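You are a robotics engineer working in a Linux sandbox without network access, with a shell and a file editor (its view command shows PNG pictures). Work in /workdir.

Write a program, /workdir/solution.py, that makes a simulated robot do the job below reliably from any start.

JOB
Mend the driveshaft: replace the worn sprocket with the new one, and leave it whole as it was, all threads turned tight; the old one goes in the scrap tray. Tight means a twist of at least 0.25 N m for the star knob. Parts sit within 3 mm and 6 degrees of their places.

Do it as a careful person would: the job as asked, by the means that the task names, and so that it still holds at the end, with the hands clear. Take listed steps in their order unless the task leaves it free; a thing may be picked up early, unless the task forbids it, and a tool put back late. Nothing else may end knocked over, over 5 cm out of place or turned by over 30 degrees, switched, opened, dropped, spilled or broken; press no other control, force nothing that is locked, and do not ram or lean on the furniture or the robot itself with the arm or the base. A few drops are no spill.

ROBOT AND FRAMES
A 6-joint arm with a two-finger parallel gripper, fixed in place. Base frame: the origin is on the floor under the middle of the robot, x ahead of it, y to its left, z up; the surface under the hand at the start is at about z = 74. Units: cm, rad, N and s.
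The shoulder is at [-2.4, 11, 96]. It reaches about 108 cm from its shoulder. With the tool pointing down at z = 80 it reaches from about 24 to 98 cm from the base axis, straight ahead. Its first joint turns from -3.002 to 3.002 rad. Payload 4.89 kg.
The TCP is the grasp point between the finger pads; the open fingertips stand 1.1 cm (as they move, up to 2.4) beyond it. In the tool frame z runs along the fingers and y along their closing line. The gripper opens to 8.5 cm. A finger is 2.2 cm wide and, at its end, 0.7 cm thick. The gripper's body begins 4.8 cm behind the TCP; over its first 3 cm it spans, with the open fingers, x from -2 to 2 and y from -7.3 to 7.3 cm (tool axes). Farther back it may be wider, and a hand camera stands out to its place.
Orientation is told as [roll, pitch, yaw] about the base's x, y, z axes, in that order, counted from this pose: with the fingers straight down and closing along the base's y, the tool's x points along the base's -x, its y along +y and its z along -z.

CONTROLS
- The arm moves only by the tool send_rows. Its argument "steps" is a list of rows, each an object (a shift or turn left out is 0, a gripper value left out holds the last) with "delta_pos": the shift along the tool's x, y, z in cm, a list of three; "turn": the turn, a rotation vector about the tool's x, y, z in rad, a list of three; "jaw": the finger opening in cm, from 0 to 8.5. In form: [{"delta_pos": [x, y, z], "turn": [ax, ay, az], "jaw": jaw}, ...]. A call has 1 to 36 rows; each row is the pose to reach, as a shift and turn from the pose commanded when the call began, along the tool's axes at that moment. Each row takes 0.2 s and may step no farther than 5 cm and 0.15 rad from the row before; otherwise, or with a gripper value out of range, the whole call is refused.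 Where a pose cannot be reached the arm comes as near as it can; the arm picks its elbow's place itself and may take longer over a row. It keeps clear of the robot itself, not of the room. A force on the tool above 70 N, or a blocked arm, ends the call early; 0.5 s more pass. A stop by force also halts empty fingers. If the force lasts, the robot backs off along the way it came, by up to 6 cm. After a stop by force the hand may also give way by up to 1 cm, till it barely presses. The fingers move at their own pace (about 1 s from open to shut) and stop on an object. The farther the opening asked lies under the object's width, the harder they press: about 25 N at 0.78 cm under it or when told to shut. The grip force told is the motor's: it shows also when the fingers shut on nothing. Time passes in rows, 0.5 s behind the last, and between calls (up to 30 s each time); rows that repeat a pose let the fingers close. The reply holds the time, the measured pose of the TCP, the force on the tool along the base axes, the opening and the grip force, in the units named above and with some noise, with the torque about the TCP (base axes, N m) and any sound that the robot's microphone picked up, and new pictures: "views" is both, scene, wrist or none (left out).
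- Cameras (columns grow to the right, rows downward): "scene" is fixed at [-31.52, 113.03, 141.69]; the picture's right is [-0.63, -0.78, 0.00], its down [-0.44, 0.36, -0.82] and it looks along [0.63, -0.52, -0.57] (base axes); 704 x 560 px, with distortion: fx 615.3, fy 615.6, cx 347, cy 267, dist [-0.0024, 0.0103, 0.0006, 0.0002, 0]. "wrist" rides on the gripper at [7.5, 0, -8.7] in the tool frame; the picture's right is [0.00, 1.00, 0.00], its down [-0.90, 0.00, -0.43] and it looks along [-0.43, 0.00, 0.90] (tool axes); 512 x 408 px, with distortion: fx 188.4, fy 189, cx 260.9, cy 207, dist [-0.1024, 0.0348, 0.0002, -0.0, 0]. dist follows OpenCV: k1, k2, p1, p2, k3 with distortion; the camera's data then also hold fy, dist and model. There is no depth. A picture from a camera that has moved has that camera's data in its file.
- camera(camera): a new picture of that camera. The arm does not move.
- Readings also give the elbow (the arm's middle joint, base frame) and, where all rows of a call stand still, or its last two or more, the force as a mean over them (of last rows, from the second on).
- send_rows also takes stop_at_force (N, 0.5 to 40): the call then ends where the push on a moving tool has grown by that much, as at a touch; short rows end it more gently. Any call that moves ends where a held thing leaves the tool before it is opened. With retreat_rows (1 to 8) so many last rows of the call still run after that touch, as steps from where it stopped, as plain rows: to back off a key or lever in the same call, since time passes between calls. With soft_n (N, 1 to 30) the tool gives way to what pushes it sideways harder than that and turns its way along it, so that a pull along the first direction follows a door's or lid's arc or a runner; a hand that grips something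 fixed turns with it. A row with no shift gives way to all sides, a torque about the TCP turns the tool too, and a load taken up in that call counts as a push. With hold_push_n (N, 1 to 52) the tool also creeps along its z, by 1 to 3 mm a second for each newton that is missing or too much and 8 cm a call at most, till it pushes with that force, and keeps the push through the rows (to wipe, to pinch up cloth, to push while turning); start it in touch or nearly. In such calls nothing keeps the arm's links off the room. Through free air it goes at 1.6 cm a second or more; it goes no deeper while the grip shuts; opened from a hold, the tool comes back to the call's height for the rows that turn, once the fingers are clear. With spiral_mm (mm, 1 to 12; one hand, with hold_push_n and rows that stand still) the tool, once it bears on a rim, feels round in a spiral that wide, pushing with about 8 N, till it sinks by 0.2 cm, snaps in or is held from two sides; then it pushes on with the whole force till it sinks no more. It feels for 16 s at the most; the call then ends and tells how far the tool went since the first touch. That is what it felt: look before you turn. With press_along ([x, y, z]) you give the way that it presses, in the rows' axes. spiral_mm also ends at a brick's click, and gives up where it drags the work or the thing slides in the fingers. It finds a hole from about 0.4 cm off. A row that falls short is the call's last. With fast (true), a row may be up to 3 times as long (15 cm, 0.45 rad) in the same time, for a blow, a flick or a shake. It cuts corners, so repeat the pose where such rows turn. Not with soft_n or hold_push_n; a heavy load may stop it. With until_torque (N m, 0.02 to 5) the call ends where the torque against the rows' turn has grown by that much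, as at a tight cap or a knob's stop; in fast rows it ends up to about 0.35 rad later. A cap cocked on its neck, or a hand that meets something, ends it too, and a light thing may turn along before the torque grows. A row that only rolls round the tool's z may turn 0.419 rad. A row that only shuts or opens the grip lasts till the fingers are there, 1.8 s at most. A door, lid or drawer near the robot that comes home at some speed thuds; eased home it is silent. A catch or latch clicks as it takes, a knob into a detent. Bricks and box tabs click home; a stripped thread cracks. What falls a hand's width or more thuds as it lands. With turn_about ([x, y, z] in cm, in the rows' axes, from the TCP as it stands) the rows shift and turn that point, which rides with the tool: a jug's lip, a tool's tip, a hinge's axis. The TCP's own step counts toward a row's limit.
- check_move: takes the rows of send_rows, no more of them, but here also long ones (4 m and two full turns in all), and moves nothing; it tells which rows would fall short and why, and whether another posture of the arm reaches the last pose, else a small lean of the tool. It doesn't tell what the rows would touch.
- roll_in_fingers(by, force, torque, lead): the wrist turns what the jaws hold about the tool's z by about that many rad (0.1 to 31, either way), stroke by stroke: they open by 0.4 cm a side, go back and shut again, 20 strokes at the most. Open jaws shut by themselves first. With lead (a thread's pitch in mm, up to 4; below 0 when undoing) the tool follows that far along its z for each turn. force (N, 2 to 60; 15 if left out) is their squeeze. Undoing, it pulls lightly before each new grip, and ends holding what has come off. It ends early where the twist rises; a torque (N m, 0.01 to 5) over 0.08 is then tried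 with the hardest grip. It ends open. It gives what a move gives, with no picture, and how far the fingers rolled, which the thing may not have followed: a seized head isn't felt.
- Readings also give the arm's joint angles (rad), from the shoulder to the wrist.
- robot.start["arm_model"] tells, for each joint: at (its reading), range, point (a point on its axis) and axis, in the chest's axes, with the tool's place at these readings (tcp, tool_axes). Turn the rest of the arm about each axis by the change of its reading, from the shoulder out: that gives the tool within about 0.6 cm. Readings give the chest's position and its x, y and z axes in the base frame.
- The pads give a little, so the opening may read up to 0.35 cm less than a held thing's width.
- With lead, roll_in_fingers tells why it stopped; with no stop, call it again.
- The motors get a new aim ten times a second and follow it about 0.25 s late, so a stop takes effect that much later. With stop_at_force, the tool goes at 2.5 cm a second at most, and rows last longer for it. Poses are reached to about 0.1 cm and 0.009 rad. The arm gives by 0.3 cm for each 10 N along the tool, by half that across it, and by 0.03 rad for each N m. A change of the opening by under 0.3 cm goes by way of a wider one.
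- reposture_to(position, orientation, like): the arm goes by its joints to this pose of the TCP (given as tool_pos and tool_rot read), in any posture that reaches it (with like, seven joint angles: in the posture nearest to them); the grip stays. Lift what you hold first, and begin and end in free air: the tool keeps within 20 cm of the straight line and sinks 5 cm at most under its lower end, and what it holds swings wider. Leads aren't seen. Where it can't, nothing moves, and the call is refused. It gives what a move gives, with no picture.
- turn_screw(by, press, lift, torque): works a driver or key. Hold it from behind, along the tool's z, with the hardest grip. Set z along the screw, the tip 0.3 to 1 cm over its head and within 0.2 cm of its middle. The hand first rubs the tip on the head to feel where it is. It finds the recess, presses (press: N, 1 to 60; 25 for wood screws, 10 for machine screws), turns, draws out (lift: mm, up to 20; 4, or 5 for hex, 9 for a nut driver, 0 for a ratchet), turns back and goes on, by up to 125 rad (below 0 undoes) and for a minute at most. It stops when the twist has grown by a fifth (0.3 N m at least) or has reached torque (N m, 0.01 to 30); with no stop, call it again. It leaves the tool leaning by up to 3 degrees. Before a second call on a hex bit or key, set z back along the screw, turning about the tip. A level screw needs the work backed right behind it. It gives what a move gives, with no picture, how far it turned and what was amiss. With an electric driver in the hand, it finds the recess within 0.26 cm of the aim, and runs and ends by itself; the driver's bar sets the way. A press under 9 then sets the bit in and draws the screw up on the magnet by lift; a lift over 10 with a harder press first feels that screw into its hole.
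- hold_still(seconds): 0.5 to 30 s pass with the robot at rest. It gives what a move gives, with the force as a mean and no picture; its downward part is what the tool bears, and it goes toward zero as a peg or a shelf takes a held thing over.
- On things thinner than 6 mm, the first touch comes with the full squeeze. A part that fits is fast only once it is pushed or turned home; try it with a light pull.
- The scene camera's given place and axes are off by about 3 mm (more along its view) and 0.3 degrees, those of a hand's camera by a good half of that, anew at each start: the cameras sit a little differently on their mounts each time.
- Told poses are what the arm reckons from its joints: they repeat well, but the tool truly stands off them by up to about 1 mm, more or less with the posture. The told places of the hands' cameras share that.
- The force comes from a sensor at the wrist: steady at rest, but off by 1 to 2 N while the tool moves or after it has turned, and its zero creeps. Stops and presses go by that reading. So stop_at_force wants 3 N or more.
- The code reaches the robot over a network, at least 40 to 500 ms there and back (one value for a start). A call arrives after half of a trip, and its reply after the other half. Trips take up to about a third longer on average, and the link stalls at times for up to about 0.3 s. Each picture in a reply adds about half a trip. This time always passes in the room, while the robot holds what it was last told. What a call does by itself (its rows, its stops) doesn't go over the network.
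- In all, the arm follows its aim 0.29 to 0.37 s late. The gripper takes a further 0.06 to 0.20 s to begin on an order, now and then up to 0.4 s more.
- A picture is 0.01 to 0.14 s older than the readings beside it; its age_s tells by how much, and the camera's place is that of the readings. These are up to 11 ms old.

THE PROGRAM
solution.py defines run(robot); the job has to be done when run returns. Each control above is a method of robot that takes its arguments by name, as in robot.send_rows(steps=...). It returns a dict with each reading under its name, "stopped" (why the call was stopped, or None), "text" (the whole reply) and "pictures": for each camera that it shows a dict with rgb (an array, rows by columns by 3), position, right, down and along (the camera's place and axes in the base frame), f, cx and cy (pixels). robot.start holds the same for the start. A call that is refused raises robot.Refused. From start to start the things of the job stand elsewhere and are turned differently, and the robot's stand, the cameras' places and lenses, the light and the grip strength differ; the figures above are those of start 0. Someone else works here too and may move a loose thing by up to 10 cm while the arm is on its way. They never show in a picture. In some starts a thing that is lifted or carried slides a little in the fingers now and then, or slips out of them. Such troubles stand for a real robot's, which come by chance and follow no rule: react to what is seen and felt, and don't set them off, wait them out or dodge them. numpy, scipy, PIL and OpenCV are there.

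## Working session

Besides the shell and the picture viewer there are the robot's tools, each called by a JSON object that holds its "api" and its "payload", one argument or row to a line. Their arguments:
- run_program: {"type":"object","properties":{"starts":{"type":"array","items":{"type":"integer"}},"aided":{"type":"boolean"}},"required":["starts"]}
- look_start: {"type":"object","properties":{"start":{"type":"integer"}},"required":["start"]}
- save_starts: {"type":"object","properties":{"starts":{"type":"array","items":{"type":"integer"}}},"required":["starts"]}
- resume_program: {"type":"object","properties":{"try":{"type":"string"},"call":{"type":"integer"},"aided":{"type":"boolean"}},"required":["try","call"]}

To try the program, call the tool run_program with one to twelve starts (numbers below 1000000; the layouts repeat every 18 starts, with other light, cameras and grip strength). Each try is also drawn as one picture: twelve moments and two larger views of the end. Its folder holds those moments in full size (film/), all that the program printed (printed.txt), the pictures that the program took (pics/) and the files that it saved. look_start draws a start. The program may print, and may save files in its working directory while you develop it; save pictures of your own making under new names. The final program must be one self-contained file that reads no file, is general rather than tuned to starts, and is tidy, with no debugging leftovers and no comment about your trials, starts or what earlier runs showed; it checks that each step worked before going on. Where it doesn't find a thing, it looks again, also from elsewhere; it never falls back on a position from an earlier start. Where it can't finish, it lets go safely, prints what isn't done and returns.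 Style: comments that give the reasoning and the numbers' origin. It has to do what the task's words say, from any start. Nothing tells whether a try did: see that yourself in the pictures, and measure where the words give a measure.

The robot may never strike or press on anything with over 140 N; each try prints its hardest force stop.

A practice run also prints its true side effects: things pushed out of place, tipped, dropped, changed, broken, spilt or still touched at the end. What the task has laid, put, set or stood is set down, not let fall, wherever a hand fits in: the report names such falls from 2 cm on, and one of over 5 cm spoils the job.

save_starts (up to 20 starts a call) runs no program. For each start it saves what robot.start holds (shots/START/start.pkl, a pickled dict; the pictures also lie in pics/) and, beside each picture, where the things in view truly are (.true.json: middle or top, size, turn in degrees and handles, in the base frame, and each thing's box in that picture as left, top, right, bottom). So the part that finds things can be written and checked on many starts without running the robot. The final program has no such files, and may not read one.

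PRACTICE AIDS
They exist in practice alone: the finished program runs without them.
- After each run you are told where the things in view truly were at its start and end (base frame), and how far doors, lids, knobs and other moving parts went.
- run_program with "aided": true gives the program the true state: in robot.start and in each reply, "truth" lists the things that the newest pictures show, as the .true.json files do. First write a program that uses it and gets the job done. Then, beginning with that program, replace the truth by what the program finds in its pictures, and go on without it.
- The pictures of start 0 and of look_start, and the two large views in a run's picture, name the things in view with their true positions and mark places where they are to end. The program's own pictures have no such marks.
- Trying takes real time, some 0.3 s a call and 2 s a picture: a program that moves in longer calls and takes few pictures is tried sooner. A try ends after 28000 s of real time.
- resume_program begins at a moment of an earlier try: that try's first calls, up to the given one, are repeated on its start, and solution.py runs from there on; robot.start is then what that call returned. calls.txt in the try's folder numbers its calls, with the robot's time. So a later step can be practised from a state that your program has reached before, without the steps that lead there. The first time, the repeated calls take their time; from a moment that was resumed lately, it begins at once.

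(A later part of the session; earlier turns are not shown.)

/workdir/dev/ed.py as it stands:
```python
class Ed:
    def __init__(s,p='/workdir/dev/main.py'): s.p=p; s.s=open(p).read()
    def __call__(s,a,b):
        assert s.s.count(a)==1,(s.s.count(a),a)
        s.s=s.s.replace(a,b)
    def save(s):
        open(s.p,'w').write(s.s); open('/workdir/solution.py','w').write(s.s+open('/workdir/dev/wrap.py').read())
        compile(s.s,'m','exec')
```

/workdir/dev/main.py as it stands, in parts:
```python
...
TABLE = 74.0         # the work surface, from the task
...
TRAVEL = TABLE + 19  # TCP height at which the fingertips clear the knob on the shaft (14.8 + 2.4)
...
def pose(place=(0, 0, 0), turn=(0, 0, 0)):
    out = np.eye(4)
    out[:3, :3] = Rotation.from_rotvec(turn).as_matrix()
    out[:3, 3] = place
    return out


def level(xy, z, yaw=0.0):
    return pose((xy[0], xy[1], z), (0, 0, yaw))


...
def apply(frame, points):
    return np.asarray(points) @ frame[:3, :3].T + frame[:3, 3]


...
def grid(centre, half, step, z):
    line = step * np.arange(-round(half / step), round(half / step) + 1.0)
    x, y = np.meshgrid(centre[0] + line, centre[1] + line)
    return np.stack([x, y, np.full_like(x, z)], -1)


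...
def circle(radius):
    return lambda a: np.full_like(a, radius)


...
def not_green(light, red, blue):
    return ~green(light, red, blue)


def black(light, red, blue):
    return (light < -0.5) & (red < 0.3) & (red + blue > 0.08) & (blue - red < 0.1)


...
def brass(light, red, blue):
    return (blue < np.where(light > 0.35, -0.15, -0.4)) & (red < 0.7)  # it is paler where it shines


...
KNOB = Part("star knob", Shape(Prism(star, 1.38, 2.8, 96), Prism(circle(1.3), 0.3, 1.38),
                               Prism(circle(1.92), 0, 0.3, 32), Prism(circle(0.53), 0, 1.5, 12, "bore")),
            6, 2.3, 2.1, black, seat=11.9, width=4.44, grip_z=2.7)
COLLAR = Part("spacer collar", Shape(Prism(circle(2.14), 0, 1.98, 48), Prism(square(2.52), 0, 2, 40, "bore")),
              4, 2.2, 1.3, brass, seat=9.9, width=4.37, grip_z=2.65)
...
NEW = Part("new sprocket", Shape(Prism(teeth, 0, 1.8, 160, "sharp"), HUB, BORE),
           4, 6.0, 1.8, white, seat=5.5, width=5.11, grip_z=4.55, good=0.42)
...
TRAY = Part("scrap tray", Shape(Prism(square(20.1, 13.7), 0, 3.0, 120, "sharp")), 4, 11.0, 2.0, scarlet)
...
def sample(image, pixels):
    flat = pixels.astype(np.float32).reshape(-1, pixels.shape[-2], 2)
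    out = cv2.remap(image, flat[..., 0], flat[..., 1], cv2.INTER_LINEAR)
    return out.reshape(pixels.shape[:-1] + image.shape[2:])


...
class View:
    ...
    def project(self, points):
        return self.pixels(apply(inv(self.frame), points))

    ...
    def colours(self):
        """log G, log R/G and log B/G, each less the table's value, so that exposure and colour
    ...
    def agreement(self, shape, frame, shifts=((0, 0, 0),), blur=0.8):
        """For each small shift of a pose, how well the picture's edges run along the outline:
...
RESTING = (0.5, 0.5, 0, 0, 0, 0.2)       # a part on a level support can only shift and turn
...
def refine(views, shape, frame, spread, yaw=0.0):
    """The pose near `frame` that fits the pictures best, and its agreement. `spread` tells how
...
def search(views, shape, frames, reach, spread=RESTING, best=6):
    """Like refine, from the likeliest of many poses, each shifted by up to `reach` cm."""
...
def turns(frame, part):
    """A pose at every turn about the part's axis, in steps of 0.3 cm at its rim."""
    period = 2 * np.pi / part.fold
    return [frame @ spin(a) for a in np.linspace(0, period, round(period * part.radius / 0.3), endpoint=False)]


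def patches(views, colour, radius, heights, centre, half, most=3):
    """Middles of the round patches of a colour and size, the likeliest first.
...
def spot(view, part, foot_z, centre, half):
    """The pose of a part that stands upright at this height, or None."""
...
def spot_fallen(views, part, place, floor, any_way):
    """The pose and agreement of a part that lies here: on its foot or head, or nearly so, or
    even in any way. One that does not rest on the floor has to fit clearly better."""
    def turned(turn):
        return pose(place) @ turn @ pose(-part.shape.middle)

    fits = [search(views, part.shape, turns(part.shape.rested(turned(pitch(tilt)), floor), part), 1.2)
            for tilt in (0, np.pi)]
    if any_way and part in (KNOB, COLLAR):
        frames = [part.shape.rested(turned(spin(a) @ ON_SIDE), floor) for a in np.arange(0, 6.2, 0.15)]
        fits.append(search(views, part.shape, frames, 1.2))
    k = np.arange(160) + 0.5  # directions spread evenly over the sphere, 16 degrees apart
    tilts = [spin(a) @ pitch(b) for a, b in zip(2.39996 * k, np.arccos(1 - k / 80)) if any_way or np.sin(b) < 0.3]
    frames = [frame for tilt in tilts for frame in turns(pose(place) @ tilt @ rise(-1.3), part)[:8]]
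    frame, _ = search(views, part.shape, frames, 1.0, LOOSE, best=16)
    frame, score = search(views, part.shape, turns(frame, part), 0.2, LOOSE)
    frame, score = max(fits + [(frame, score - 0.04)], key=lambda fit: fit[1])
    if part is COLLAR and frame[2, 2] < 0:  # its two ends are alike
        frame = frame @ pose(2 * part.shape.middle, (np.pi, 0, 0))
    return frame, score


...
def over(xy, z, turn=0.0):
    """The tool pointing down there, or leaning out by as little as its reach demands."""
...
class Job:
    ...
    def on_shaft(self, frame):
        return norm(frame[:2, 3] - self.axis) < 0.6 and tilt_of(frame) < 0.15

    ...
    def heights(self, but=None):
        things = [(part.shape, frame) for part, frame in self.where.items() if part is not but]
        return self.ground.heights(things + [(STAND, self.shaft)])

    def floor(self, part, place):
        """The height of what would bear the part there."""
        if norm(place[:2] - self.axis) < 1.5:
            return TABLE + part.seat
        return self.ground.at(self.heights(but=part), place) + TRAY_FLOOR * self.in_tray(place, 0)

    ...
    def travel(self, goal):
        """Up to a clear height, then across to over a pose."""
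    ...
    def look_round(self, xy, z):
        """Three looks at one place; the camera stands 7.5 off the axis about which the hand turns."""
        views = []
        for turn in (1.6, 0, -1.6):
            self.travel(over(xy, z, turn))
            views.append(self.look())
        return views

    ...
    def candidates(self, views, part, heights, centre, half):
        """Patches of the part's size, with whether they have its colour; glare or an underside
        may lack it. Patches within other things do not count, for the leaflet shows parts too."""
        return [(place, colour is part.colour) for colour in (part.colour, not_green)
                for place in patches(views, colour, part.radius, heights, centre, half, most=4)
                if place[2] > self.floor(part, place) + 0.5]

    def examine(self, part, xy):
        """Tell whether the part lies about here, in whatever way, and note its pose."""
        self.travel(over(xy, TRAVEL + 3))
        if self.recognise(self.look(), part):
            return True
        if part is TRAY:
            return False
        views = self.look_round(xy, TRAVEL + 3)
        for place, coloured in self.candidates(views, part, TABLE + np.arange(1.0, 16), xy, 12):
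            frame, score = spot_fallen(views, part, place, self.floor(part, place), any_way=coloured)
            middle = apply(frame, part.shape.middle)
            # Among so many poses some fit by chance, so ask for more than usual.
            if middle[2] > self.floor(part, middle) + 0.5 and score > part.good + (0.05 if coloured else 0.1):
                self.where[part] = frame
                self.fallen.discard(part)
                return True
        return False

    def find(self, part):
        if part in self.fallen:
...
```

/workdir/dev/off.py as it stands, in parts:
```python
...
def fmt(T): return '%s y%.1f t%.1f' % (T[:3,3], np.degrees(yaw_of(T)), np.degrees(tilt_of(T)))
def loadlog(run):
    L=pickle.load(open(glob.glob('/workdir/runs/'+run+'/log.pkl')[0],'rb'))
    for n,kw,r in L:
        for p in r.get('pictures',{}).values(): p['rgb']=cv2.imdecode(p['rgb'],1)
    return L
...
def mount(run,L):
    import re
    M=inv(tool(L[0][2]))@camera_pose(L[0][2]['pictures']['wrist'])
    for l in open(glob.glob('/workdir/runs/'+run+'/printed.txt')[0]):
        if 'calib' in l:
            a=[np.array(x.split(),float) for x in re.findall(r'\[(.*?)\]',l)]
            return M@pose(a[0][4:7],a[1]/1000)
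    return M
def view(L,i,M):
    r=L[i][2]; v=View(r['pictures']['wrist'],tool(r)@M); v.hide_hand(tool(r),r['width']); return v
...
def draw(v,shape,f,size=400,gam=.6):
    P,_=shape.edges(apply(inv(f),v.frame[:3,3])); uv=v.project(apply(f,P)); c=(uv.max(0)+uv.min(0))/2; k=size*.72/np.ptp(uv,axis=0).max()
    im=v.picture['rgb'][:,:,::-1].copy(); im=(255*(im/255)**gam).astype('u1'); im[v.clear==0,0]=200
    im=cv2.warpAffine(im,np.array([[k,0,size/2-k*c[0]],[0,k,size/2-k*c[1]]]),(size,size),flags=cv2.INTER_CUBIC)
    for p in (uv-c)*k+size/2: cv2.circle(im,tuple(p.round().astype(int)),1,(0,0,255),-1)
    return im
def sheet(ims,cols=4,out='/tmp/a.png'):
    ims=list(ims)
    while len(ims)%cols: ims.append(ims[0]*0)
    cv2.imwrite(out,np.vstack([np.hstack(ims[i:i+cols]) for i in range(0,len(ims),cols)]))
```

View /workdir/runs/020_start208/film.png

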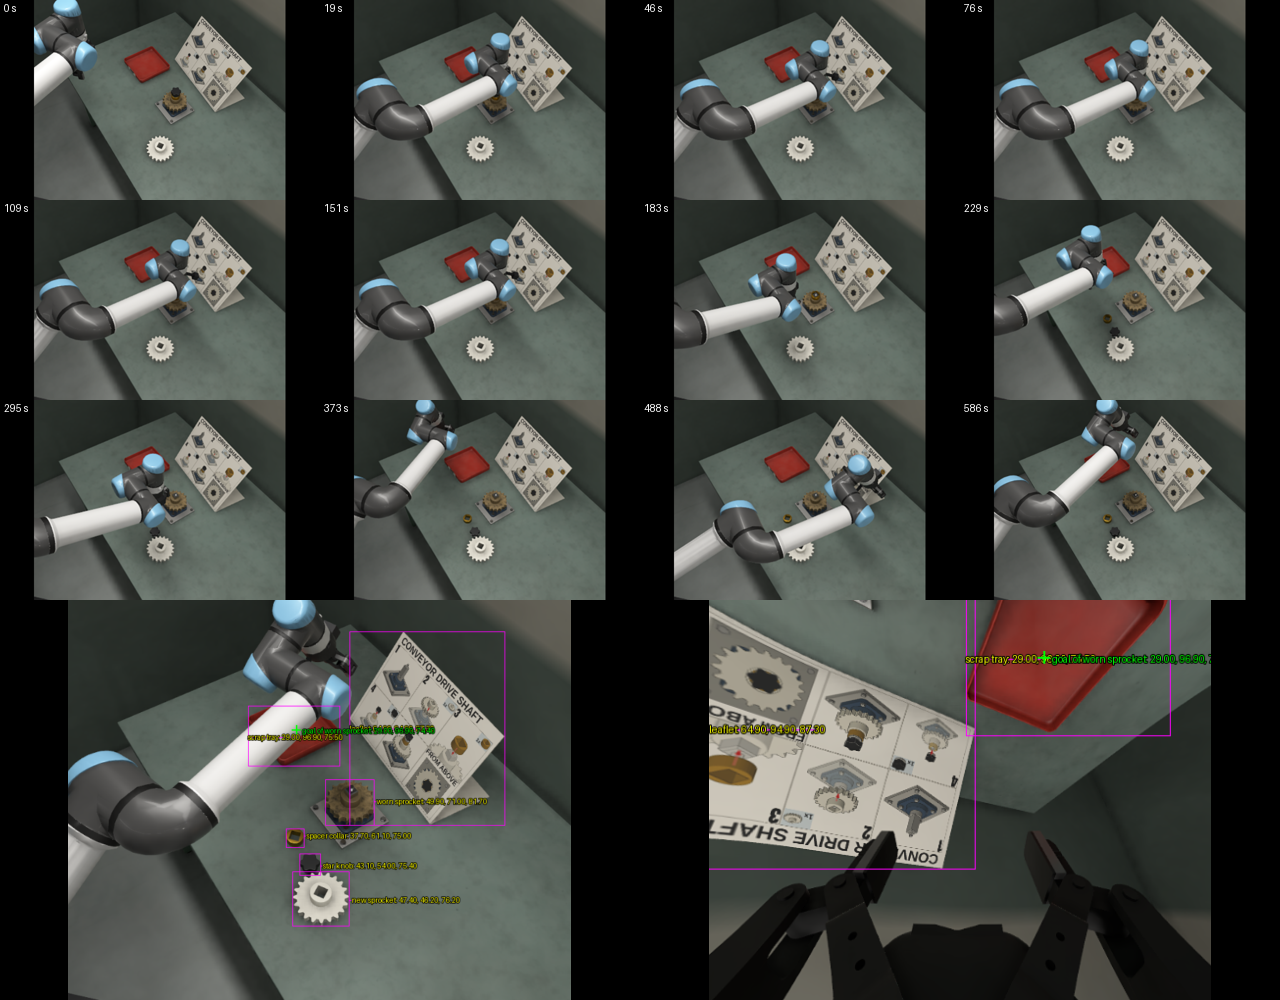

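```bash
cd /workdir && n=$(grep -n "slipped" runs/020_start208/printed.txt | head -1 | cut -d: -f1); sed -n "$((n-14)),$((n+75))p" runs/020_start208/printed.txt | cut -c1-175; cat dev/off.py
```

```text
#97 take>travel t204 [49.9, 71.07, 93.04] [-0.005, -0.002, 0.78] F [0.2, -1.4, -0.2] Tz -0.04 w 6.73 0.1  
#98 take>jaw t206 [49.89, 71.08, 93.04] [-0.005, -0.002, 0.78] F [0.1, -1.6, 0.0] Tz -0.05 w 6.61 0.1  
#99 take t207 [49.82, 71.1, 91.06] [0.007, -0.003, 0.784] F [0.1, -0.8, 0.2] Tz -0.03 w 6.61 0.2  
#100 take>still_there>look>look t208 [49.84, 71.07, 91.05] [0.005, -0.003, 0.784] F [-0.1, -0.8, 0.5] Tz -0.02 w 6.61 0.1  
    fit spacer collar take>still_there>recognise>refine score 0.93 [49.83 71.05 83.9 ] y44.7 t0.0 
#101 take t211 [49.84, 71.01, 86.56] [-0.002, 0.002, 0.784] F [0.1, -0.5, -0.8] Tz 0.0 w 6.61 0.1  
#102 take>still_there>look>look t212 [49.84, 71.0, 86.56] [-0.002, 0.002, 0.784] F [0.2, 0.0, -0.3] Tz 0.0 w 6.61 0.0  
    fit spacer collar take>still_there>recognise>refine score 0.88 [49.84 71.05 83.9 ] y45.2 t0.0 
#103 take>close_on>jaw t214 [49.83, 71.0, 86.58] [-0.002, 0.002, 0.784] F [-0.4, -0.2, -0.2] Tz -0.01 w 4.33 43.3  
#104 take>look>look t215 [49.83, 71.0, 86.58] [-0.002, 0.002, 0.784] F [-0.2, -0.1, -0.2] Tz -0.01 w 4.33 44.1  
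    search spacer collar take>search score 0.86 [49.85 71.03 83.9 ] y45.4 t0.0 
#105 take>lift>along_shaft t219 [49.83, 71.02, 91.06] [-0.002, 0.002, 0.784] F [0.1, -0.3, -2.1] Tz -0.02 w 4.33 43.9  
#106 park>travel t221 [31.29, 67.51, 91.06] [-0.002, 0.0, 0.784] F [0.0, 0.7, -0.3] Tz 0.01 w 2.81 0.0  EXTRA ['heard: thud']
#107 park>travel>check_grip>jaw t223 [31.3, 67.51, 91.05] [-0.002, 0.002, 0.784] F [0.1, 0.5, -0.4] Tz 0.0 w 8.51 0.1  
Trying again: the spacer collar slipped out of the fingers.
#108 find>examine>travel>lift t224 [31.3, 67.52, 93.0] [-0.002, 0.0, 0.784] F [-0.6, -0.4, -0.6] Tz -0.02 w 8.51 0.1  
#109 find>examine>travel t226 [31.31, 67.51, 96.03] [-0.001, -0.002, 1.136] F [-0.7, 0.7, -0.2] Tz 0.01 w 8.51 0.2  
#110 find>examine>look>look t227 [31.31, 67.51, 96.01] [-0.001, 0.0, 1.136] F [-0.5, 0.8, -0.2] Tz 0.01 w 8.51 0.0  
#111 find>examine>look_round>travel t229 [31.31, 67.51, 96.02] [0.0, -0.002, 2.74] F [-1.4, 3.7, 0.2] Tz 0.05 w 8.51 0.0  
#112 find>examine>look_round>travel t230 [31.38, 67.59, 95.91] [0.0, -0.002, 2.735] F [-2.0, 3.4, 0.3] Tz 0.05 w 8.51 0.0  
#113 examine>look_round>look>look t230 [31.39, 67.6, 95.92] [0.0, -0.002, 2.735] F [-1.7, 3.7, 0.9] Tz 0.05 w 8.51 0.1  
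#114 find>examine>look_round>travel t233 [31.32, 67.58, 95.94] [-0.002, -0.003, 1.131] F [-0.6, 1.2, 0.0] Tz 0.0 w 8.51 0.1  
#115 find>examine>look_round>travel t234 [31.34, 67.5, 96.05] [-0.002, -0.004, 1.135] F [-0.7, 0.7, 0.1] Tz 0.0 w 8.51 0.1  
#116 examine>look_round>look>look t234 [31.33, 67.51, 96.04] [-0.002, -0.004, 1.135] F [-0.7, 0.9, -0.1] Tz 0.01 w 8.51 0.0  
#117 find>examine>look_round>travel t236 [31.33, 67.53, 96.01] [-0.002, 0.004, -0.462] F [1.4, -3.7, -1.0] Tz -0.06 w 8.51 0.0  
#118 find>examine>look_round>travel t237 [31.33, 67.53, 96.04] [-0.002, 0.004, -0.459] F [1.5, -3.9, -1.1] Tz -0.07 w 8.51 0.1  
#119 examine>look_round>look>look t238 [31.33, 67.53, 96.03] [-0.002, 0.004, -0.459] F [1.6, -4.1, -1.3] Tz -0.07 w 8.51 0.1  
    search spacer collar find>examine>spot_fallen>search score 0.07 [26.69 81.09 74.  ] y66.7 t0.0 
    search spacer collar find>examine>spot_fallen>search score 0.08 [27.15 81.28 76.  ] y-32.0 t180.0 
    search spacer collar find>examine>spot_fallen>search score 0.10 [26.86 79.35 90.23] y59.6 t164.8 
    search spacer collar find>examine>spot_fallen>search score 0.11 [26.87 79.45 90.05] y59.7 t163.3 
    search spacer collar find>examine>spot_fallen>search score 0.41 [42.91 54.47 74.  ] y5.3 t0.0 
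    search spacer collar find>examine>spot_fallen>search score 0.41 [42.89 54.48 76.  ] y-85.1 t180.0 
    search spacer collar find>examine>spot_fallen>search score 0.44 [42.72 54.56 74.88] y94.2 t6.2 
    search spacer collar find>examine>spot_fallen>search score 0.44 [43.   54.22 75.4 ] y179.1 t21.5 
    search spacer collar find>examine>spot_fallen>search score 0.09 [42.73 68.67 74.9 ] y52.8 t0.0 
    search spacer collar find>examine>spot_fallen>search score 0.09 [42.74 68.67 76.9 ] y-37.6 t180.0 
    search spacer collar find>examine>spot_fallen>search score 0.26 [42.61 69.98 85.75] y90.0 t12.4 
    search spacer collar find>examine>spot_fallen>search score 0.26 [42.58 69.92 85.71] y88.9 t15.6 
#120 find>wide_views>travel t250 [31.31, 67.53, 96.07] [-0.005, -0.003, 1.137] F [-0.5, 1.1, -0.1] Tz 0.0 w 8.51 0.0  
#121 find>wide_views>travel t252 [31.3, 67.58, 105.92] [0.002, 0.002, 1.135] F [-0.3, 0.9, -0.4] Tz -0.01 w 8.51 0.1  
#122 find>wide_views>look>look t253 [31.33, 67.58, 105.92] [0.002, 0.002, 1.135] F [-0.2, 0.8, -0.1] Tz -0.01 w 8.51 0.0  
#123 find>examine>travel t257 [71.02, 74.76, 95.95] [0.002, -0.447, 0.813] F [-0.6, -0.9, -0.4] Tz -0.01 w 8.51 0.0  
#124 find>examine>look>look t258 [71.1, 74.75, 95.97] [0.0, -0.449, 0.813] F [-1.1, -0.7, -0.5] Tz -0.05 w 8.51 0.0  
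#125 find>examine>look_round>travel t260 [71.07, 74.77, 96.02] [-0.447, 0.012, 2.41] F [-1.9, 2.4, 0.7] Tz -0.18 w 8.51 0.0  
#126 find>examine>look_round>travel t261 [71.05, 74.9, 95.96] [-0.447, 0.01, 2.407] F [-1.6, 2.1, 0.7] Tz -0.16 w 8.51 0.1  
#127 examine>look_round>look>look t262 [71.05, 74.89, 95.97] [-0.447, 0.01, 2.407] F [-1.6, 1.9, 0.4] Tz -0.15 w 8.51 0.1  
#128 find>examine>look_round>travel t264 [71.01, 74.92, 95.92] [-0.003, -0.448, 0.809] F [-0.8, -0.9, -0.6] Tz -0.03 w 8.51 0.1  
#129 find>examine>look_round>travel t265 [70.99, 74.9, 96.06] [0.003, -0.452, 0.808] F [-0.8, -0.6, -0.6] Tz -0.04 w 8.51 0.0  
#130 examine>look_round>look>look t266 [70.99, 74.89, 96.05] [0.003, -0.452, 0.808] F [-1.0, -0.6, -0.1] Tz -0.04 w 8.51 0.1  
#131 find>examine>look_round>travel t268 [71.01, 74.85, 96.05] [0.452, 0.014, -0.787] F [1.2, -4.8, -1.8] Tz 0.18 w 8.51 0.0  
#132 find>examine>look_round>travel t269 [71.01, 74.85, 96.04] [0.452, 0.014, -0.782] F [1.4, -4.3, -1.4] Tz 0.16 w 8.51 0.1  
#133 examine>look_round>look>look t270 [71.01, 74.85, 96.04] [0.452, 0.014, -0.782] F [1.4, -4.4, -1.2] Tz 0.17 w 8.51 0.0  
    search spacer collar find>examine>spot_fallen>search score 0.08 [57.38 64.31 74.  ] y15.5 t0.0 
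    search spacer collar find>examine>spot_fallen>search score 0.08 [57.38 64.31 76.  ] y-74.5 t180.0 
    search spacer collar find>examine>spot_fallen>search score 0.13 [59.33 63.33 86.86] y143.9 t15.7 
    search spacer collar find>examine>spot_fallen>search score 0.16 [59.25 63.05 86.63] y-126.3 t15.6 
    search spacer collar find>examine>spot_fallen>search score 0.18 [69.87 76.34 74.  ] y35.1 t0.0 
    search spacer collar find>examine>spot_fallen>search score 0.18 [69.86 76.37 76.  ] y-55.7 t180.0 
    search spacer collar find>examine>spot_fallen>search score 0.24 [70.43 76.44 74.06] y-144.7 t17.7 
    search spacer collar find>examine>spot_fallen>search score 0.24 [70.5  76.45 74.01] y-51.6 t19.9 
    search spacer collar find>examine>spot_fallen>search score 0.23 [58.65 71.45 74.9 ] y45.8 t0.0 
    search spacer collar find>examine>spot_fallen>search score 0.23 [58.65 71.45 76.9 ] y-44.1 t180.0 
    search spacer collar find>examine>spot_fallen>search score 0.22 [58.84 71.62 75.1 ] y-135.0 t5.1 
    search spacer collar find>examine>spot_fallen>search score 0.24 [58.86 71.64 74.69] y-134.1 t7.7 
#134 find>examine>travel t280 [71.01, 74.92, 96.01] [-0.021, -0.449, 0.86] F [-0.9, -0.7, -0.2] Tz -0.05 w 8.51 0.1  
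#135 find>examine>travel t283 [43.02, 54.48, 95.95] [0.003, -0.005, 0.904] F [0.4, 0.6, -0.3] Tz 0.0 w 8.51 0.1  
#136 find>examine>look>look t284 [43.04, 54.49, 95.94] [0.003, -0.005, 0.904] F [0.1, 1.0, -0.3] Tz -0.01 w 8.51 0.1  
#137 find>examine>look_round>travel t286 [43.03, 54.52, 95.92] [0.002, -0.002, 2.503] F [-1.7, 3.1, 0.6] Tz 0.03 w 8.51 0.1  
#138 find>examine>look_round>travel t287 [42.92, 54.48, 96.02] [0.0, 0.0, 2.499] F [-1.6, 3.5, 0.7] Tz 0.04 w 8.51 0.0  
#139 examine>look_round>look>look t288 [42.93, 54.48, 96.01] [0.0, -0.002, 2.499] F [-1.6, 3.2, 0.6] Tz 0.03 w 8.51 0.1  
#140 find>examine>look_round>travel t290 [42.91, 54.52, 96.0] [-0.001, 0.0, 0.902] F [0.1, 0.5, -0.3] Tz -0.01 w 8.51 0.1  
#141 find>examine>look_round>travel t291 [43.03, 54.52, 96.03] [-0.001, 0.0, 0.904] F [-0.1, 0.1, 0.0] Tz -0.01 w 8.51 0.0  
#142 examine>look_round>look>look t292 [43.03, 54.52, 96.04] [-0.001, -0.002, 0.904] F [-0.2, -0.1, -0.3] Tz -0.01 w 8.51 0.1  
#143 find>examine>look_round>travel t294 [43.03, 54.5, 96.05] [0.002, 0.002, -0.7] F [2.0, -4.2, -1.4] Tz -0.06 w 8.51 0.1  
#144 find>examine>look_round>travel t295 [42.9, 54.58, 96.03] [0.002, 0.0, -0.69] F [2.7, -4.2, -0.9] Tz -0.06 w 8.51 0.1  
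#145 examine>look_round>look>look t296 [42.91, 54.58, 96.03] [0.002, 0.002, -0.69] F [2.7, -4.2, -0.7] Tz -0.05 w 8.51 0.1  
    search spacer collar find>examine>spot_fallen>search score 0.35 [42.93 54.57 74.  ] y98.8 t0.0 
    search spacer collar find>examine>spot_fallen>search score 0.35 [42.94 54.57 76.  ] y10.3 t180.0 
    search spacer collar find>examine>spot_fallen>search score 0.39 [43.25 54.1  74.82] y-177.1 t19.4 
    search spacer collar find>examine>spot_fallen>search score 0.40 [43.3  54.07 74.82] y-175.0 t21.7 
    search spacer collar find>examine>spot_fallen>search score 0.33 [47.03 47.24 75.8 ] y26.8 t0.0 
    search spacer collar find>examine>spot_fallen>search score 0.33 [47.03 47.24 77.8 ] y-63.1 t180.0 
    search spacer collar find>examine>spot_fallen>search score 0.24 [46.64 47.57 81.9 ] y9.7 t16.8 
    search spacer collar find>examine>spot_fallen>search score 0.27 [46.99 47.29 81.22] y7.4 t14.7 
    search spacer collar find>examine>spot_fallen>search score 0.07 [29.62 41.77 74.  ] y29.7 t0.0 
    search spacer collar find>examine>spot_fallen>search score 0.07 [29.55 41.4  76.  ] y-57.1 t180.0 
    search spacer collar find>examine>spot_fallen>search score 0.08 [30.6  43.57 84.99] y-24.7 t12.1 
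    search spacer collar find>examine>spot_fallen>search score 0.10 [30.67 43.88 84.72] y-11.2 t13.2 
#146 find>wide_views>look_from_room camera
import sys,pickle,glob; sys.path.insert(0,'/workdir/dev')
from main import *
np.set_printoptions(precision=2,suppress=True,linewidth=200)
def fmt(T): return '%s y%.1f t%.1f' % (T[:3,3], np.degrees(yaw_of(T)), np.degrees(tilt_of(T)))
def loadlog(run):
    L=pickle.load(open(glob.glob('/workdir/runs/'+run+'/log.pkl')[0],'rb'))
    for n,kw,r in L:
        for p in r.get('pictures',{}).values(): p['rgb']=cv2.imdecode(p['rgb'],1)
    return L
def tool(r): return pose(r['tool_pos'],Rotation.from_euler('xyz',r['tool_rot']).as_rotvec())@DOWN
def mount(run,L):
    import re
    M=inv(tool(L[0][2]))@camera_pose(L[0][2]['pictures']['wrist'])
    for l in open(glob.glob('/workdir/runs/'+run+'/printed.txt')[0]):
        if 'calib' in l:
            a=[np.array(x.split(),float) for x in re.findall(r'\[(.*?)\]',l)]
            return M@pose(a[0][4:7],a[1]/1000)
    return M
def view(L,i,M):
    r=L[i][2]; v=View(r['pictures']['wrist'],tool(r)@M); v.hide_hand(tool(r),r['width']); return v
def truth(r,name):
    for t in r.get('truth') or []:
        if t['name']==name and 'centre' in t: return level(t['centre'],t['foot_top_z'][0],np.radians(t['yaw'])),t
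    return None,None
def draw(v,shape,f,size=400,gam=.6):
    P,_=shape.edges(apply(inv(f),v.frame[:3,3])); uv=v.project(apply(f,P)); c=(uv.max(0)+uv.min(0))/2; k=size*.72/np.ptp(uv,axis=0).max()
    im=v.picture['rgb'][:,:,::-1].copy(); im=(255*(im/255)**gam).astype('u1'); im[v.clear==0,0]=200
    im=cv2.warpAffine(im,np.array([[k,0,size/2-k*c[0]],[0,k,size/2-k*c[1]]]),(size,size),flags=cv2.INTER_CUBIC)
    for p in (uv-c)*k+size/2: cv2.circle(im,tuple(p.round().astype(int)),1,(0,0,255),-1)
    return im
def sheet(ims,cols=4,out='/tmp/a.png'):
    ims=list(ims)
    while len(ims)%cols: ims.append(ims[0]*0)
    cv2.imwrite(out,np.vstack([np.hstack(ims[i:i+cols]) for i in range(0,len(ims),cols)]))
```

```bash
cd /workdir && cat > /tmp/q.py <<'EOF'
import sys; sys.path.insert(0,'/workdir/dev')
from off import *
run='020_start208'; L=loadlog(run); M=mount(run,L)
ims=[]
c=np.array([37.7,61.1,75.5])
for i in (110,113,116,119,122,136):
    v=view(L,i,M); col=v.colours(); uv=v.project(c)
    m=brass(*col); ng=not_green(*col)
    im=v.picture['rgb'][:,:,::-1].copy()
    def crop(a):
        return cv2.warpAffine(a,np.array([[3,0,110-3*uv[0]],[0,3,110-3*uv[1]]]),(220,220),flags=cv2.INTER_NEAREST)
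    mm=np.stack([m*255,ng*120,(v.clear==0)*255],-1).astype('u1')
    ims.append(np.vstack([crop(im),crop(mm)]))
    pts=v.project(apply(level(c,74,np.radians(175)),[(1.7,0,2),(-1.7,0,2),(0,1.7,2),(0,-1.7,2)]))
    print(i,[ sample(x.astype('f4'),pts).mean().round(2) for x in col], refine([v],COLLAR.shape,level(c,74,np.radians(175)),RESTING)[1])
    for colr in (brass,not_green): print('  ',patches([v],colr,2.2,[75.3],c,12))
vs=[view(L,i,M) for i in (113,116,119)]
for colr in (brass,not_green): print(patches(vs,colr,2.2,TABLE+np.arange(1.,16),(31.3,67.5),12,most=8))
sheet(ims,6)
EOF
python /tmp/q.py
```

```text
110 [np.float32(0.16), np.float32(0.33), np.float32(-0.79)] 0.9217712502003004
   [array([37.7, 61.1, 75.3])]
   [array([37.7, 61.1, 75.3]), array([42.38, 54.77, 75.3 ]), array([49.8 , 63.02, 75.3 ])]
113 [np.float32(0.53), np.float32(0.25), np.float32(-0.7)] 0.9436201199358891
   [array([37.7, 61.1, 75.3])]
   [array([37.7, 61.1, 75.3]), array([42.93, 54.23, 75.3 ]), array([49.8 , 63.02, 75.3 ])]
116 [np.float32(0.15), np.float32(0.33), np.float32(-0.79)] 0.9169077618191577
   [array([37.7, 61.1, 75.3])]
   [array([37.7, 61.1, 75.3]), array([42.38, 54.77, 75.3 ]), array([49.8 , 63.02, 75.3 ])]
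119 [np.float32(0.48), np.float32(0.22), np.float32(-0.57)] 0.8713467829338213
   [array([37.98, 61.1 , 75.3 ])]
   [array([42.65, 54.77, 75.3 ]), array([38.25, 60.55, 75.3 ]), array([49.8, 63.3, 75.3])]
122 [np.float32(0.28), np.float32(0.29), np.float32(-0.67)] 0.9087427317927254
   [array([37.7, 61.1, 75.3])]
   [array([37.7, 61.1, 75.3]), array([42.93, 54.5 , 75.3 ]), array([49.8 , 63.02, 75.3 ])]
136 [np.float32(0.01), np.float32(0.33), np.float32(-0.74)] 0.8967448512579527
   [array([37.7, 61.1, 75.3])]
   [array([43.2 , 54.23, 75.3 ]), array([37.7, 61.1, 75.3]), array([49.8 , 63.02, 75.3 ])]
[array([37.62, 61.17, 76.  ])]
[array([37.35, 61.17, 77.  ]), array([43.4, 55.4, 75. ]), array([27.18, 79.6 , 89.  ]), array([43.4 , 69.42, 89.  ]), array([40.1, 55.4, 80. ]), array([19.2, 55.4, 89. ]), array([43.12, 72.72, 75.  ]), array([43.12, 66.12, 83.  ])]
```

View /tmp/a.png

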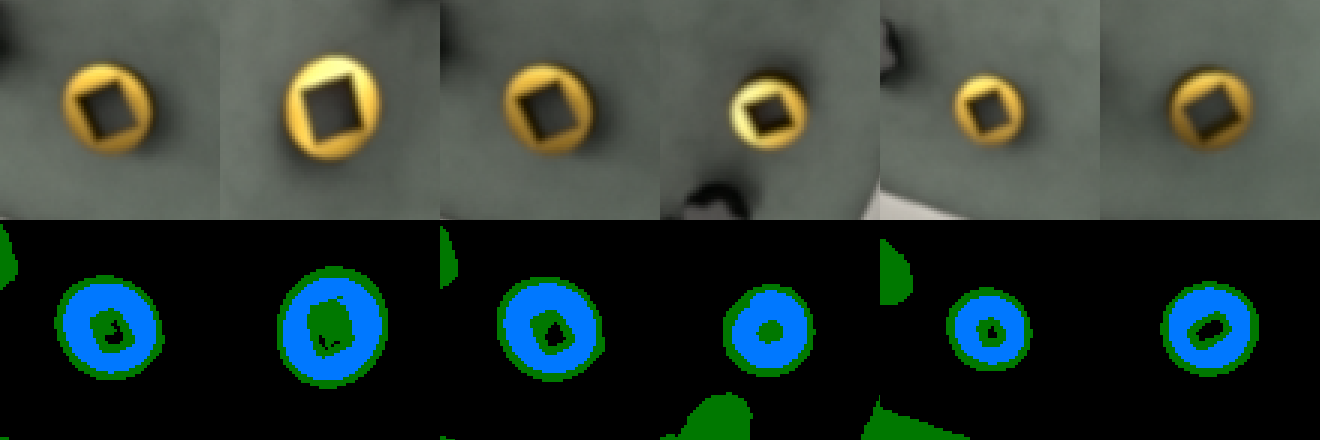

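```bash
cd /workdir && grep -n "star knob" runs/020_start208/printed.txt | tail -3 | cut -c1-160; cat > /tmp/q.py <<'EOF'
import sys; sys.path.insert(0,'/workdir/dev')
from off import *
run='020_start208'; L=loadlog(run); M=mount(run,L)
ims=[]
for i,(n,kw,r) in enumerate(L[:112]):
    if i>84 and 'wrist' in r.get('pictures',{}):
        v=view(L,i,M); f=spot(v,KNOB,TABLE,(42,58),15); print(i,r['t'],None if f is None else fmt(f))
EOF
python /tmp/q.py
```

```text
105:    fit star knob park>set_down>measure_held>refine score 0.77 [38.84 59.02 74.  ] y-180.0 t0.3 
109:    fit star knob park>still_there>recognise>refine score 0.77 [38.85 58.97 74.  ] y-179.3 t0.0 
441:Stopped: the spacer collar was not found. Not done: take the spacer collar off; put the worn sprocket in the scrap tray; fit the new sprocket; fit the space
85 183.9 None
90 193.2 [38.85 59.03 74.  ] y59.9 t0.0
93 197.8 [38.85 58.97 74.  ] y0.6 t0.0
96 202.9 None
100 208.2 None
102 212.0 None
104 215.4 None
110 226.7 None
```

```bash
cd /workdir && cat > /tmp/q.py <<'EOF'
import sys; sys.path.insert(0,'/workdir/dev')
from off import *
run='020_start208'; L=loadlog(run); M=mount(run,L)
ims=[]
for i in (96,104,110,116,122,136):
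    v=view(L,i,M); im=v.picture['rgb'][:,:,::-1].copy()
    for p,c in (((38.85,59,76.8),(0,0,255)),((43.1,54,76.8),(255,0,0))):
        cv2.circle(im,tuple(v.project(np.array(p)).round().astype(int)),3,c,-1)
    ims.append(im)
    print(i,patches([v],black,2.3,[76.1],(42,58),15), fmt(search([v],KNOB.shape,turns(level((43.1,54),74),KNOB),1.0)[0]),search([v],KNOB.shape,turns(level((43.1,54),74),KNOB),1.0)[1])
sheet(ims,3)
EOF
python /tmp/q.py
```

```text
96 [] [42.35 54.8  74.  ] y44.0 t0.0 0.1688234326303823
104 [] [43.65 53.05 74.  ] y46.9 t0.0 0.12850506018782923
110 [array([46.02, 72.95, 76.1 ]), array([49.19, 43.05, 76.1 ]), array([41.71, 50.52, 76.1 ])] [42.96 54.24 74.  ] y11.8 t0.0 0.4871651503451099
116 [array([48.9 , 45.92, 76.1 ]), array([46.02, 72.95, 76.1 ]), array([41.14, 51.96, 76.1 ])] [43.15 54.03 74.  ] y12.0 t0.0 0.45185640235270863
122 [array([44.88, 72.95, 76.1 ]), array([48.33, 66.91, 76.1 ]), array([45.16, 69.5 , 76.1 ])] [42.94 54.33 74.  ] y13.9 t0.0 0.5449768510321611
136 [array([43.15, 53.69, 76.1 ]), array([51.2 , 67.49, 76.1 ]), array([45.16, 72.95, 76.1 ])] [43.43 54.37 74.  ] y14.4 t0.0 0.6581299434571528
```

View /tmp/a.png

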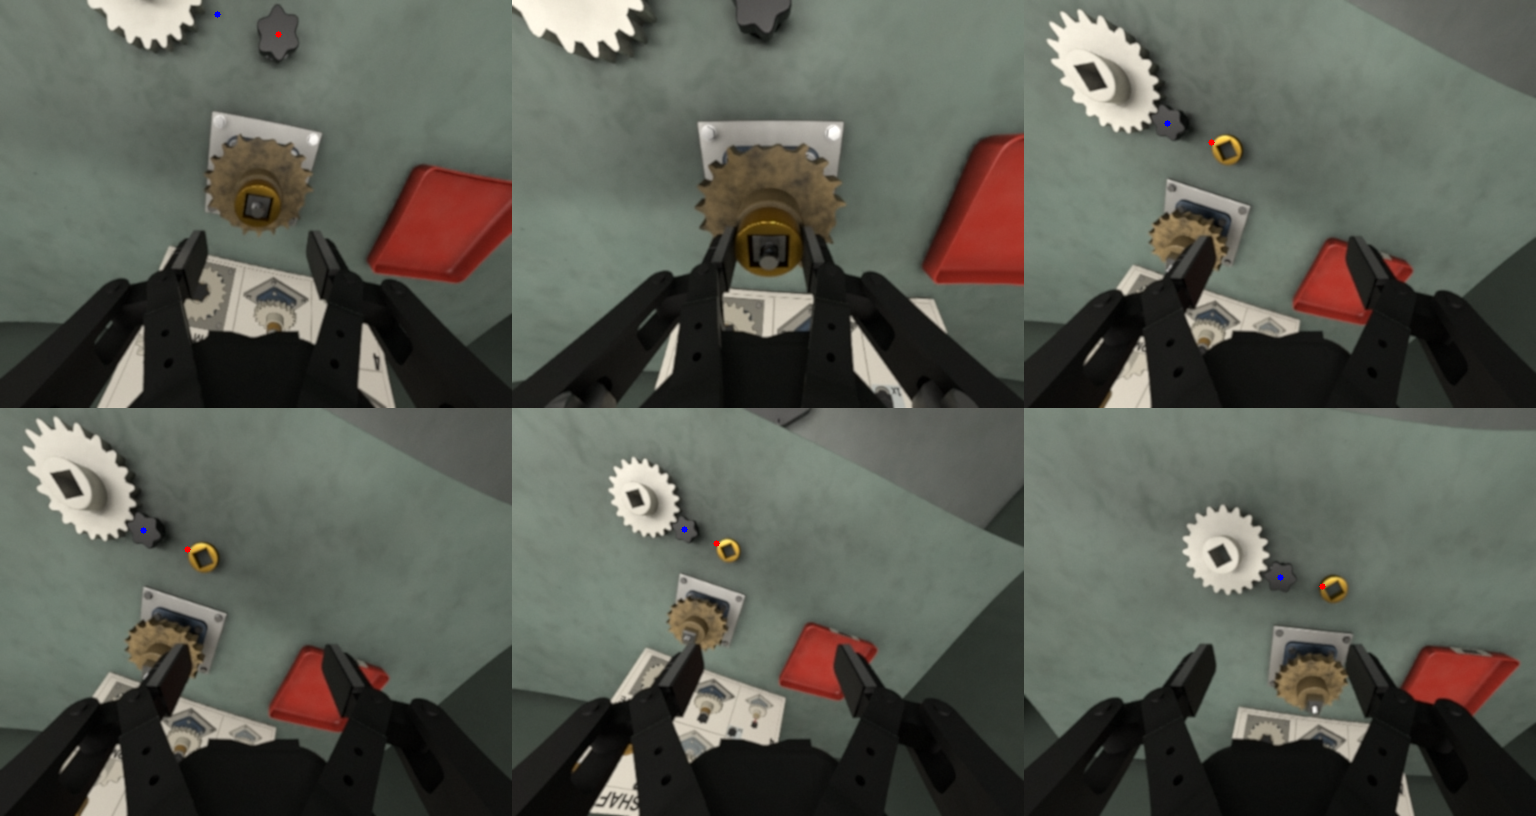

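```bash
cd /workdir && cat > /tmp/q.py <<'EOF'
import sys,re,glob; sys.path.insert(0,'/workdir/dev')
from off import *
run='020_start208'; L=loadlog(run); M=mount(run,L)
for i,p in ((96,(38.85,59)),(110,(43.1,54)),(113,(43.1,54)),(116,(43.1,54)),(119,(43.1,54)),(122,(43.1,54)),(136,(43.1,54)),(139,(43.1,54)),(145,(43.1,54))):
    v=view(L,i,M); col=v.colours(); uv=v.project(grid(p,1.2,0.4,76.8))
    print(i,[np.percentile(sample(x.astype('f4'),uv),[10,50,90]).round(2) for x in (col[0],col[1]+col[2],col[2]-col[1])], 'share black',black(*col)[v.clear>0].mean().round(3))
vs=[view(L,i,M) for i in (139,142,145)]
for colr in (black,not_green):
    ps=patches(vs,colr,2.3,TABLE+np.arange(1.,16),(43,54.5),12,most=4); print(ps)
    f,s=spot_fallen(vs,KNOB,ps[0],74,colr is black); print(fmt(f),s)
EOF
python /tmp/q.py
```

```text
96 [array([-0.4 , -0.36, -0.31]), array([0.18, 0.18, 0.19]), array([-0.05, -0.05, -0.04])] share black 0.008
110 [array([-0.46, -0.42, -0.37]), array([0.18, 0.18, 0.19]), array([-0.06, -0.05, -0.05])] share black 0.01
113 [array([-0.15, -0.11, -0.09]), array([0.18, 0.18, 0.19]), array([-0.05, -0.05, -0.04])] share black 0.041
116 [array([-0.46, -0.42, -0.37]), array([0.18, 0.19, 0.19]), array([-0.06, -0.05, -0.05])] share black 0.009
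119 [array([-0.39, -0.33, -0.31]), array([0.17, 0.17, 0.18]), array([-0.05, -0.04, -0.04])] share black 0.055
122 [array([-0.35, -0.31, -0.28]), array([0.18, 0.18, 0.19]), array([-0.05, -0.05, -0.05])] share black 0.006
136 [array([-0.65, -0.52, -0.45]), array([0.18, 0.18, 0.19]), array([-0.05, -0.05, -0.04])] share black 0.008
139 [array([-0.52, -0.45, -0.38]), array([0.18, 0.18, 0.19]), array([-0.05, -0.05, -0.04])] share black 0.054
145 [array([-0.32, -0.25, -0.21]), array([0.18, 0.18, 0.19]), array([-0.05, -0.05, -0.04])] share black 0.063
[array([43.29, 53.92, 76.  ])]
[42.62 54.37 74.24] y72.4 t11.0 0.6049080837123085
[array([37.83, 61.11, 76.  ]), array([43.  , 54.21, 76.  ]), array([45.88, 48.75, 85.  ]), array([30.93, 42.42, 88.  ])]
[38.   60.71 73.67] y123.7 t19.0 0.6050308300784675
```

```bash
cd /workdir && cat > /tmp/q.py <<'EOF'
import sys,re,glob; sys.path.insert(0,'/workdir/dev')
from off import *
run='020_start208'; L=loadlog(run); M=mount(run,L)
vs=[view(L,i,M) for i in (139,142,145)]
T=level((43.1,54.0),74,np.radians(73))
f,s=refine(vs,KNOB.shape,T,RESTING); print(fmt(f),s,[v.agreement(KNOB.shape,f) for v in vs],[v.agreement(KNOB.shape,T) for v in vs])
g,s=spot_fallen(vs,KNOB,np.array([43.29, 53.92, 76.  ]),74,True)
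sheet([draw(v,KNOB.shape,x,330,1) for x in (f,g) for v in vs],3)
EOF
python /tmp/q.py
```

```text
[42.99 54.21 74.  ] y71.6 t0.0 0.5981700869056583 [array([0.58]), array([0.61]), array([0.6])] [array([0.44]), array([0.62]), array([0.43])]
```

View /tmp/a.png

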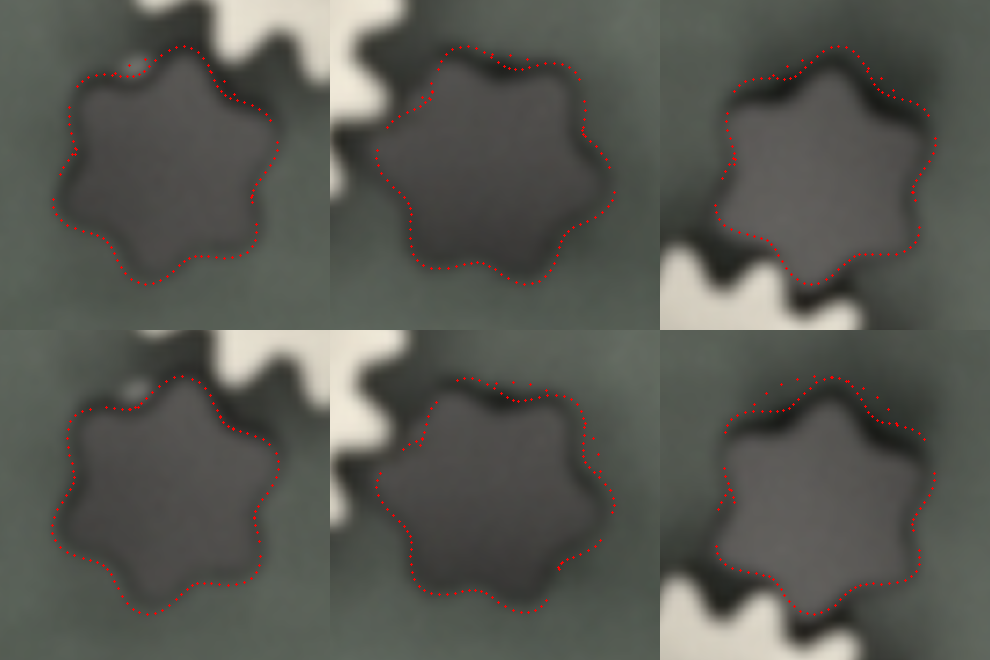

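```bash
cd /workdir && cat > /tmp/e.py <<'EOF'
import sys; sys.path.insert(0,'dev')
from ed import Ed
rep=Ed()
rep('''    return (light < -0.5) & (red < 0.3) & (red + blue > 0.08) & (blue - red < 0.1)
''','''    greyness = np.where(light < -0.5, 0.08, 0.13)  # where it shines, it is as light as the table
    return (light < 0) & (red < 0.3) & (red + blue > greyness) & (blue - red < 0.1)
''')
rep('''        things = [(part.shape, frame) for part, frame in self.where.items() if part is not but]
''','''        things = [(part.shape, frame) for part, frame in self.where.items() if part not in self.fallen | {but}]
''')
rep('''        may lack it. Patches within other things do not count, for the leaflet shows parts too."""
        return [(place, colour is part.colour) for colour in (part.colour, not_green)
                for place in patches(views, colour, part.radius, heights, centre, half, most=4)
                if place[2] > self.floor(part, place) + 0.5]
''','''        may lack it. Patches within other things do not count, for the leaflet shows parts too;
        but one in the right colour may have ousted a loose thing (4.4 high at most)."""
        return [(place, colour is part.colour) for colour in (part.colour, not_green)
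                for place in patches(views, colour, part.radius, heights, centre, half, most=4)
                if self.floor(part, place) < max(place[2] - 0.5, TABLE + 4.5 * (colour is part.colour))]

    def locate(self, part, views, xy):
        """Tell whether the views show the part about here, in whatever way, and note its pose."""
        for place, coloured in self.candidates(views, part, TABLE + np.arange(1.0, 16), xy, 12):
            frame, score = spot_fallen(views, part, place, self.floor(part, place), any_way=coloured)
            middle = apply(frame, part.shape.middle)
            # Among so many poses some fit by chance, so ask for more than usual.
            if middle[2] > self.floor(part, middle) + 0.5 and score > part.good + (0.05 if coloured else 0.1):
                self.where[part] = frame
                self.fallen.discard(part)
                return True
        return False
''')
rep('''        """Tell whether the part lies about here, in whatever way, and note its pose."""
        self.travel(over(xy, TRAVEL + 3))''','''        """Look closely for the part about here. If it fell, it may have knocked others aside."""
        self.travel(over(xy, TRAVEL + 3))''')
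rep('''        views = self.look_round(xy, TRAVEL + 3)
        for place, coloured in self.candidates(views, part, TABLE + np.arange(1.0, 16), xy, 12):
            frame, score = spot_fallen(views, part, place, self.floor(part, place), any_way=coloured)
            middle = apply(frame, part.shape.middle)
            # Among so many poses some fit by chance, so ask for more than usual.
            if middle[2] > self.floor(part, middle) + 0.5 and score > part.good + (0.05 if coloured else 0.1):
                self.where[part] = frame
                self.fallen.discard(part)
                return True
        return False

    def find''','''        views = self.look_round(xy, TRAVEL + 3)
        gone = [other for other, frame in self.where.items()
                if other not in (part, TRAY) and not self.on_shaft(frame) and norm(frame[:2, 3] - xy) < 16
                and max(view.agreement(other.shape, frame, blur=1.2)[0] for view in views) < other.good]
        self.fallen.update(gone)
        found = self.locate(part, views, xy)
        for other in gone:
            self.locate(other, views, self.where[other][:2, 3])
        return found

    def find''')
rep("[(frame, score - 0.04)]","[(frame, score - 0.05)]")
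rep.save()
EOF
python /tmp/e.py; cat > /tmp/q.py <<'EOF'
import sys,re,glob; sys.path.insert(0,'/workdir/dev')
from off import *
run='020_start208'; L=loadlog(run); M=mount(run,L)
vs=[view(L,i,M) for i in (113,116,119)]
for part,f in ((KNOB,level((38.85,58.97),74,0)),(KNOB,level((43.05,54.1),74,np.radians(72))),(NEW,level((47.3,46.3),74,np.radians(-104)))):
    print(part.name,[v.agreement(part.shape,f,blur=1.2)[0].round(2) for v in vs],[refine([v],part.shape,f,RESTING)[1].round(2) for v in vs])
ps=patches(vs,black,2.3,TABLE+np.arange(1.,16),(38.85,59),12,most=4); print(ps)
f,s=spot_fallen(vs,KNOB,ps[0],74,True); print(fmt(f),s)
for i in (96,110,116,122,136):
    v=view(L,i,M); print(i,patches([v],black,2.3,[76.1],(49.9,71),55))
EOF
python /tmp/q.py
```

```text
star knob [np.float64(-0.15), np.float64(-0.23), np.float64(-0.03)] [np.float64(-0.12), np.float64(-0.18), np.float64(-0.19)]
star knob [np.float64(0.48), np.float64(0.48), np.float64(0.45)] [np.float64(0.45), np.float64(0.45), np.float64(0.46)]
new sprocket [np.float64(0.5), np.float64(0.76), np.float64(0.44)] [np.float64(0.6), np.float64(0.8), np.float64(0.69)]
[array([43.16, 53.54, 76.  ]), array([48.91, 71.08, 88.  ]), array([30.23, 50.09, 89.  ]), array([44.89, 46.92, 82.  ])]
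[43.05 54.07 74.  ] y15.4 t0.0 0.49233135359799735
96 [array([38.98, 58.92, 76.1 ]), array([52.49, 74.45, 76.1 ]), array([59.39, 90.84, 76.1 ])]
110 [array([43.29, 53.46, 76.1 ]), array([45.01, 75.03, 76.1 ]), array([48.75, 44.26, 76.1 ])]
116 [array([43.29, 53.46, 76.1 ]), array([44.44, 73.3 , 76.1 ]), array([48.75, 44.26, 76.1 ])]
122 [array([43.29, 53.75, 76.1 ]), array([17.99, 46.28, 76.1 ]), array([45.01, 71.29, 76.1 ])]
136 [array([43.29, 53.75, 76.1 ]), array([42.71, 72.15, 76.1 ]), array([51.91, 66.97, 76.1 ])]
```

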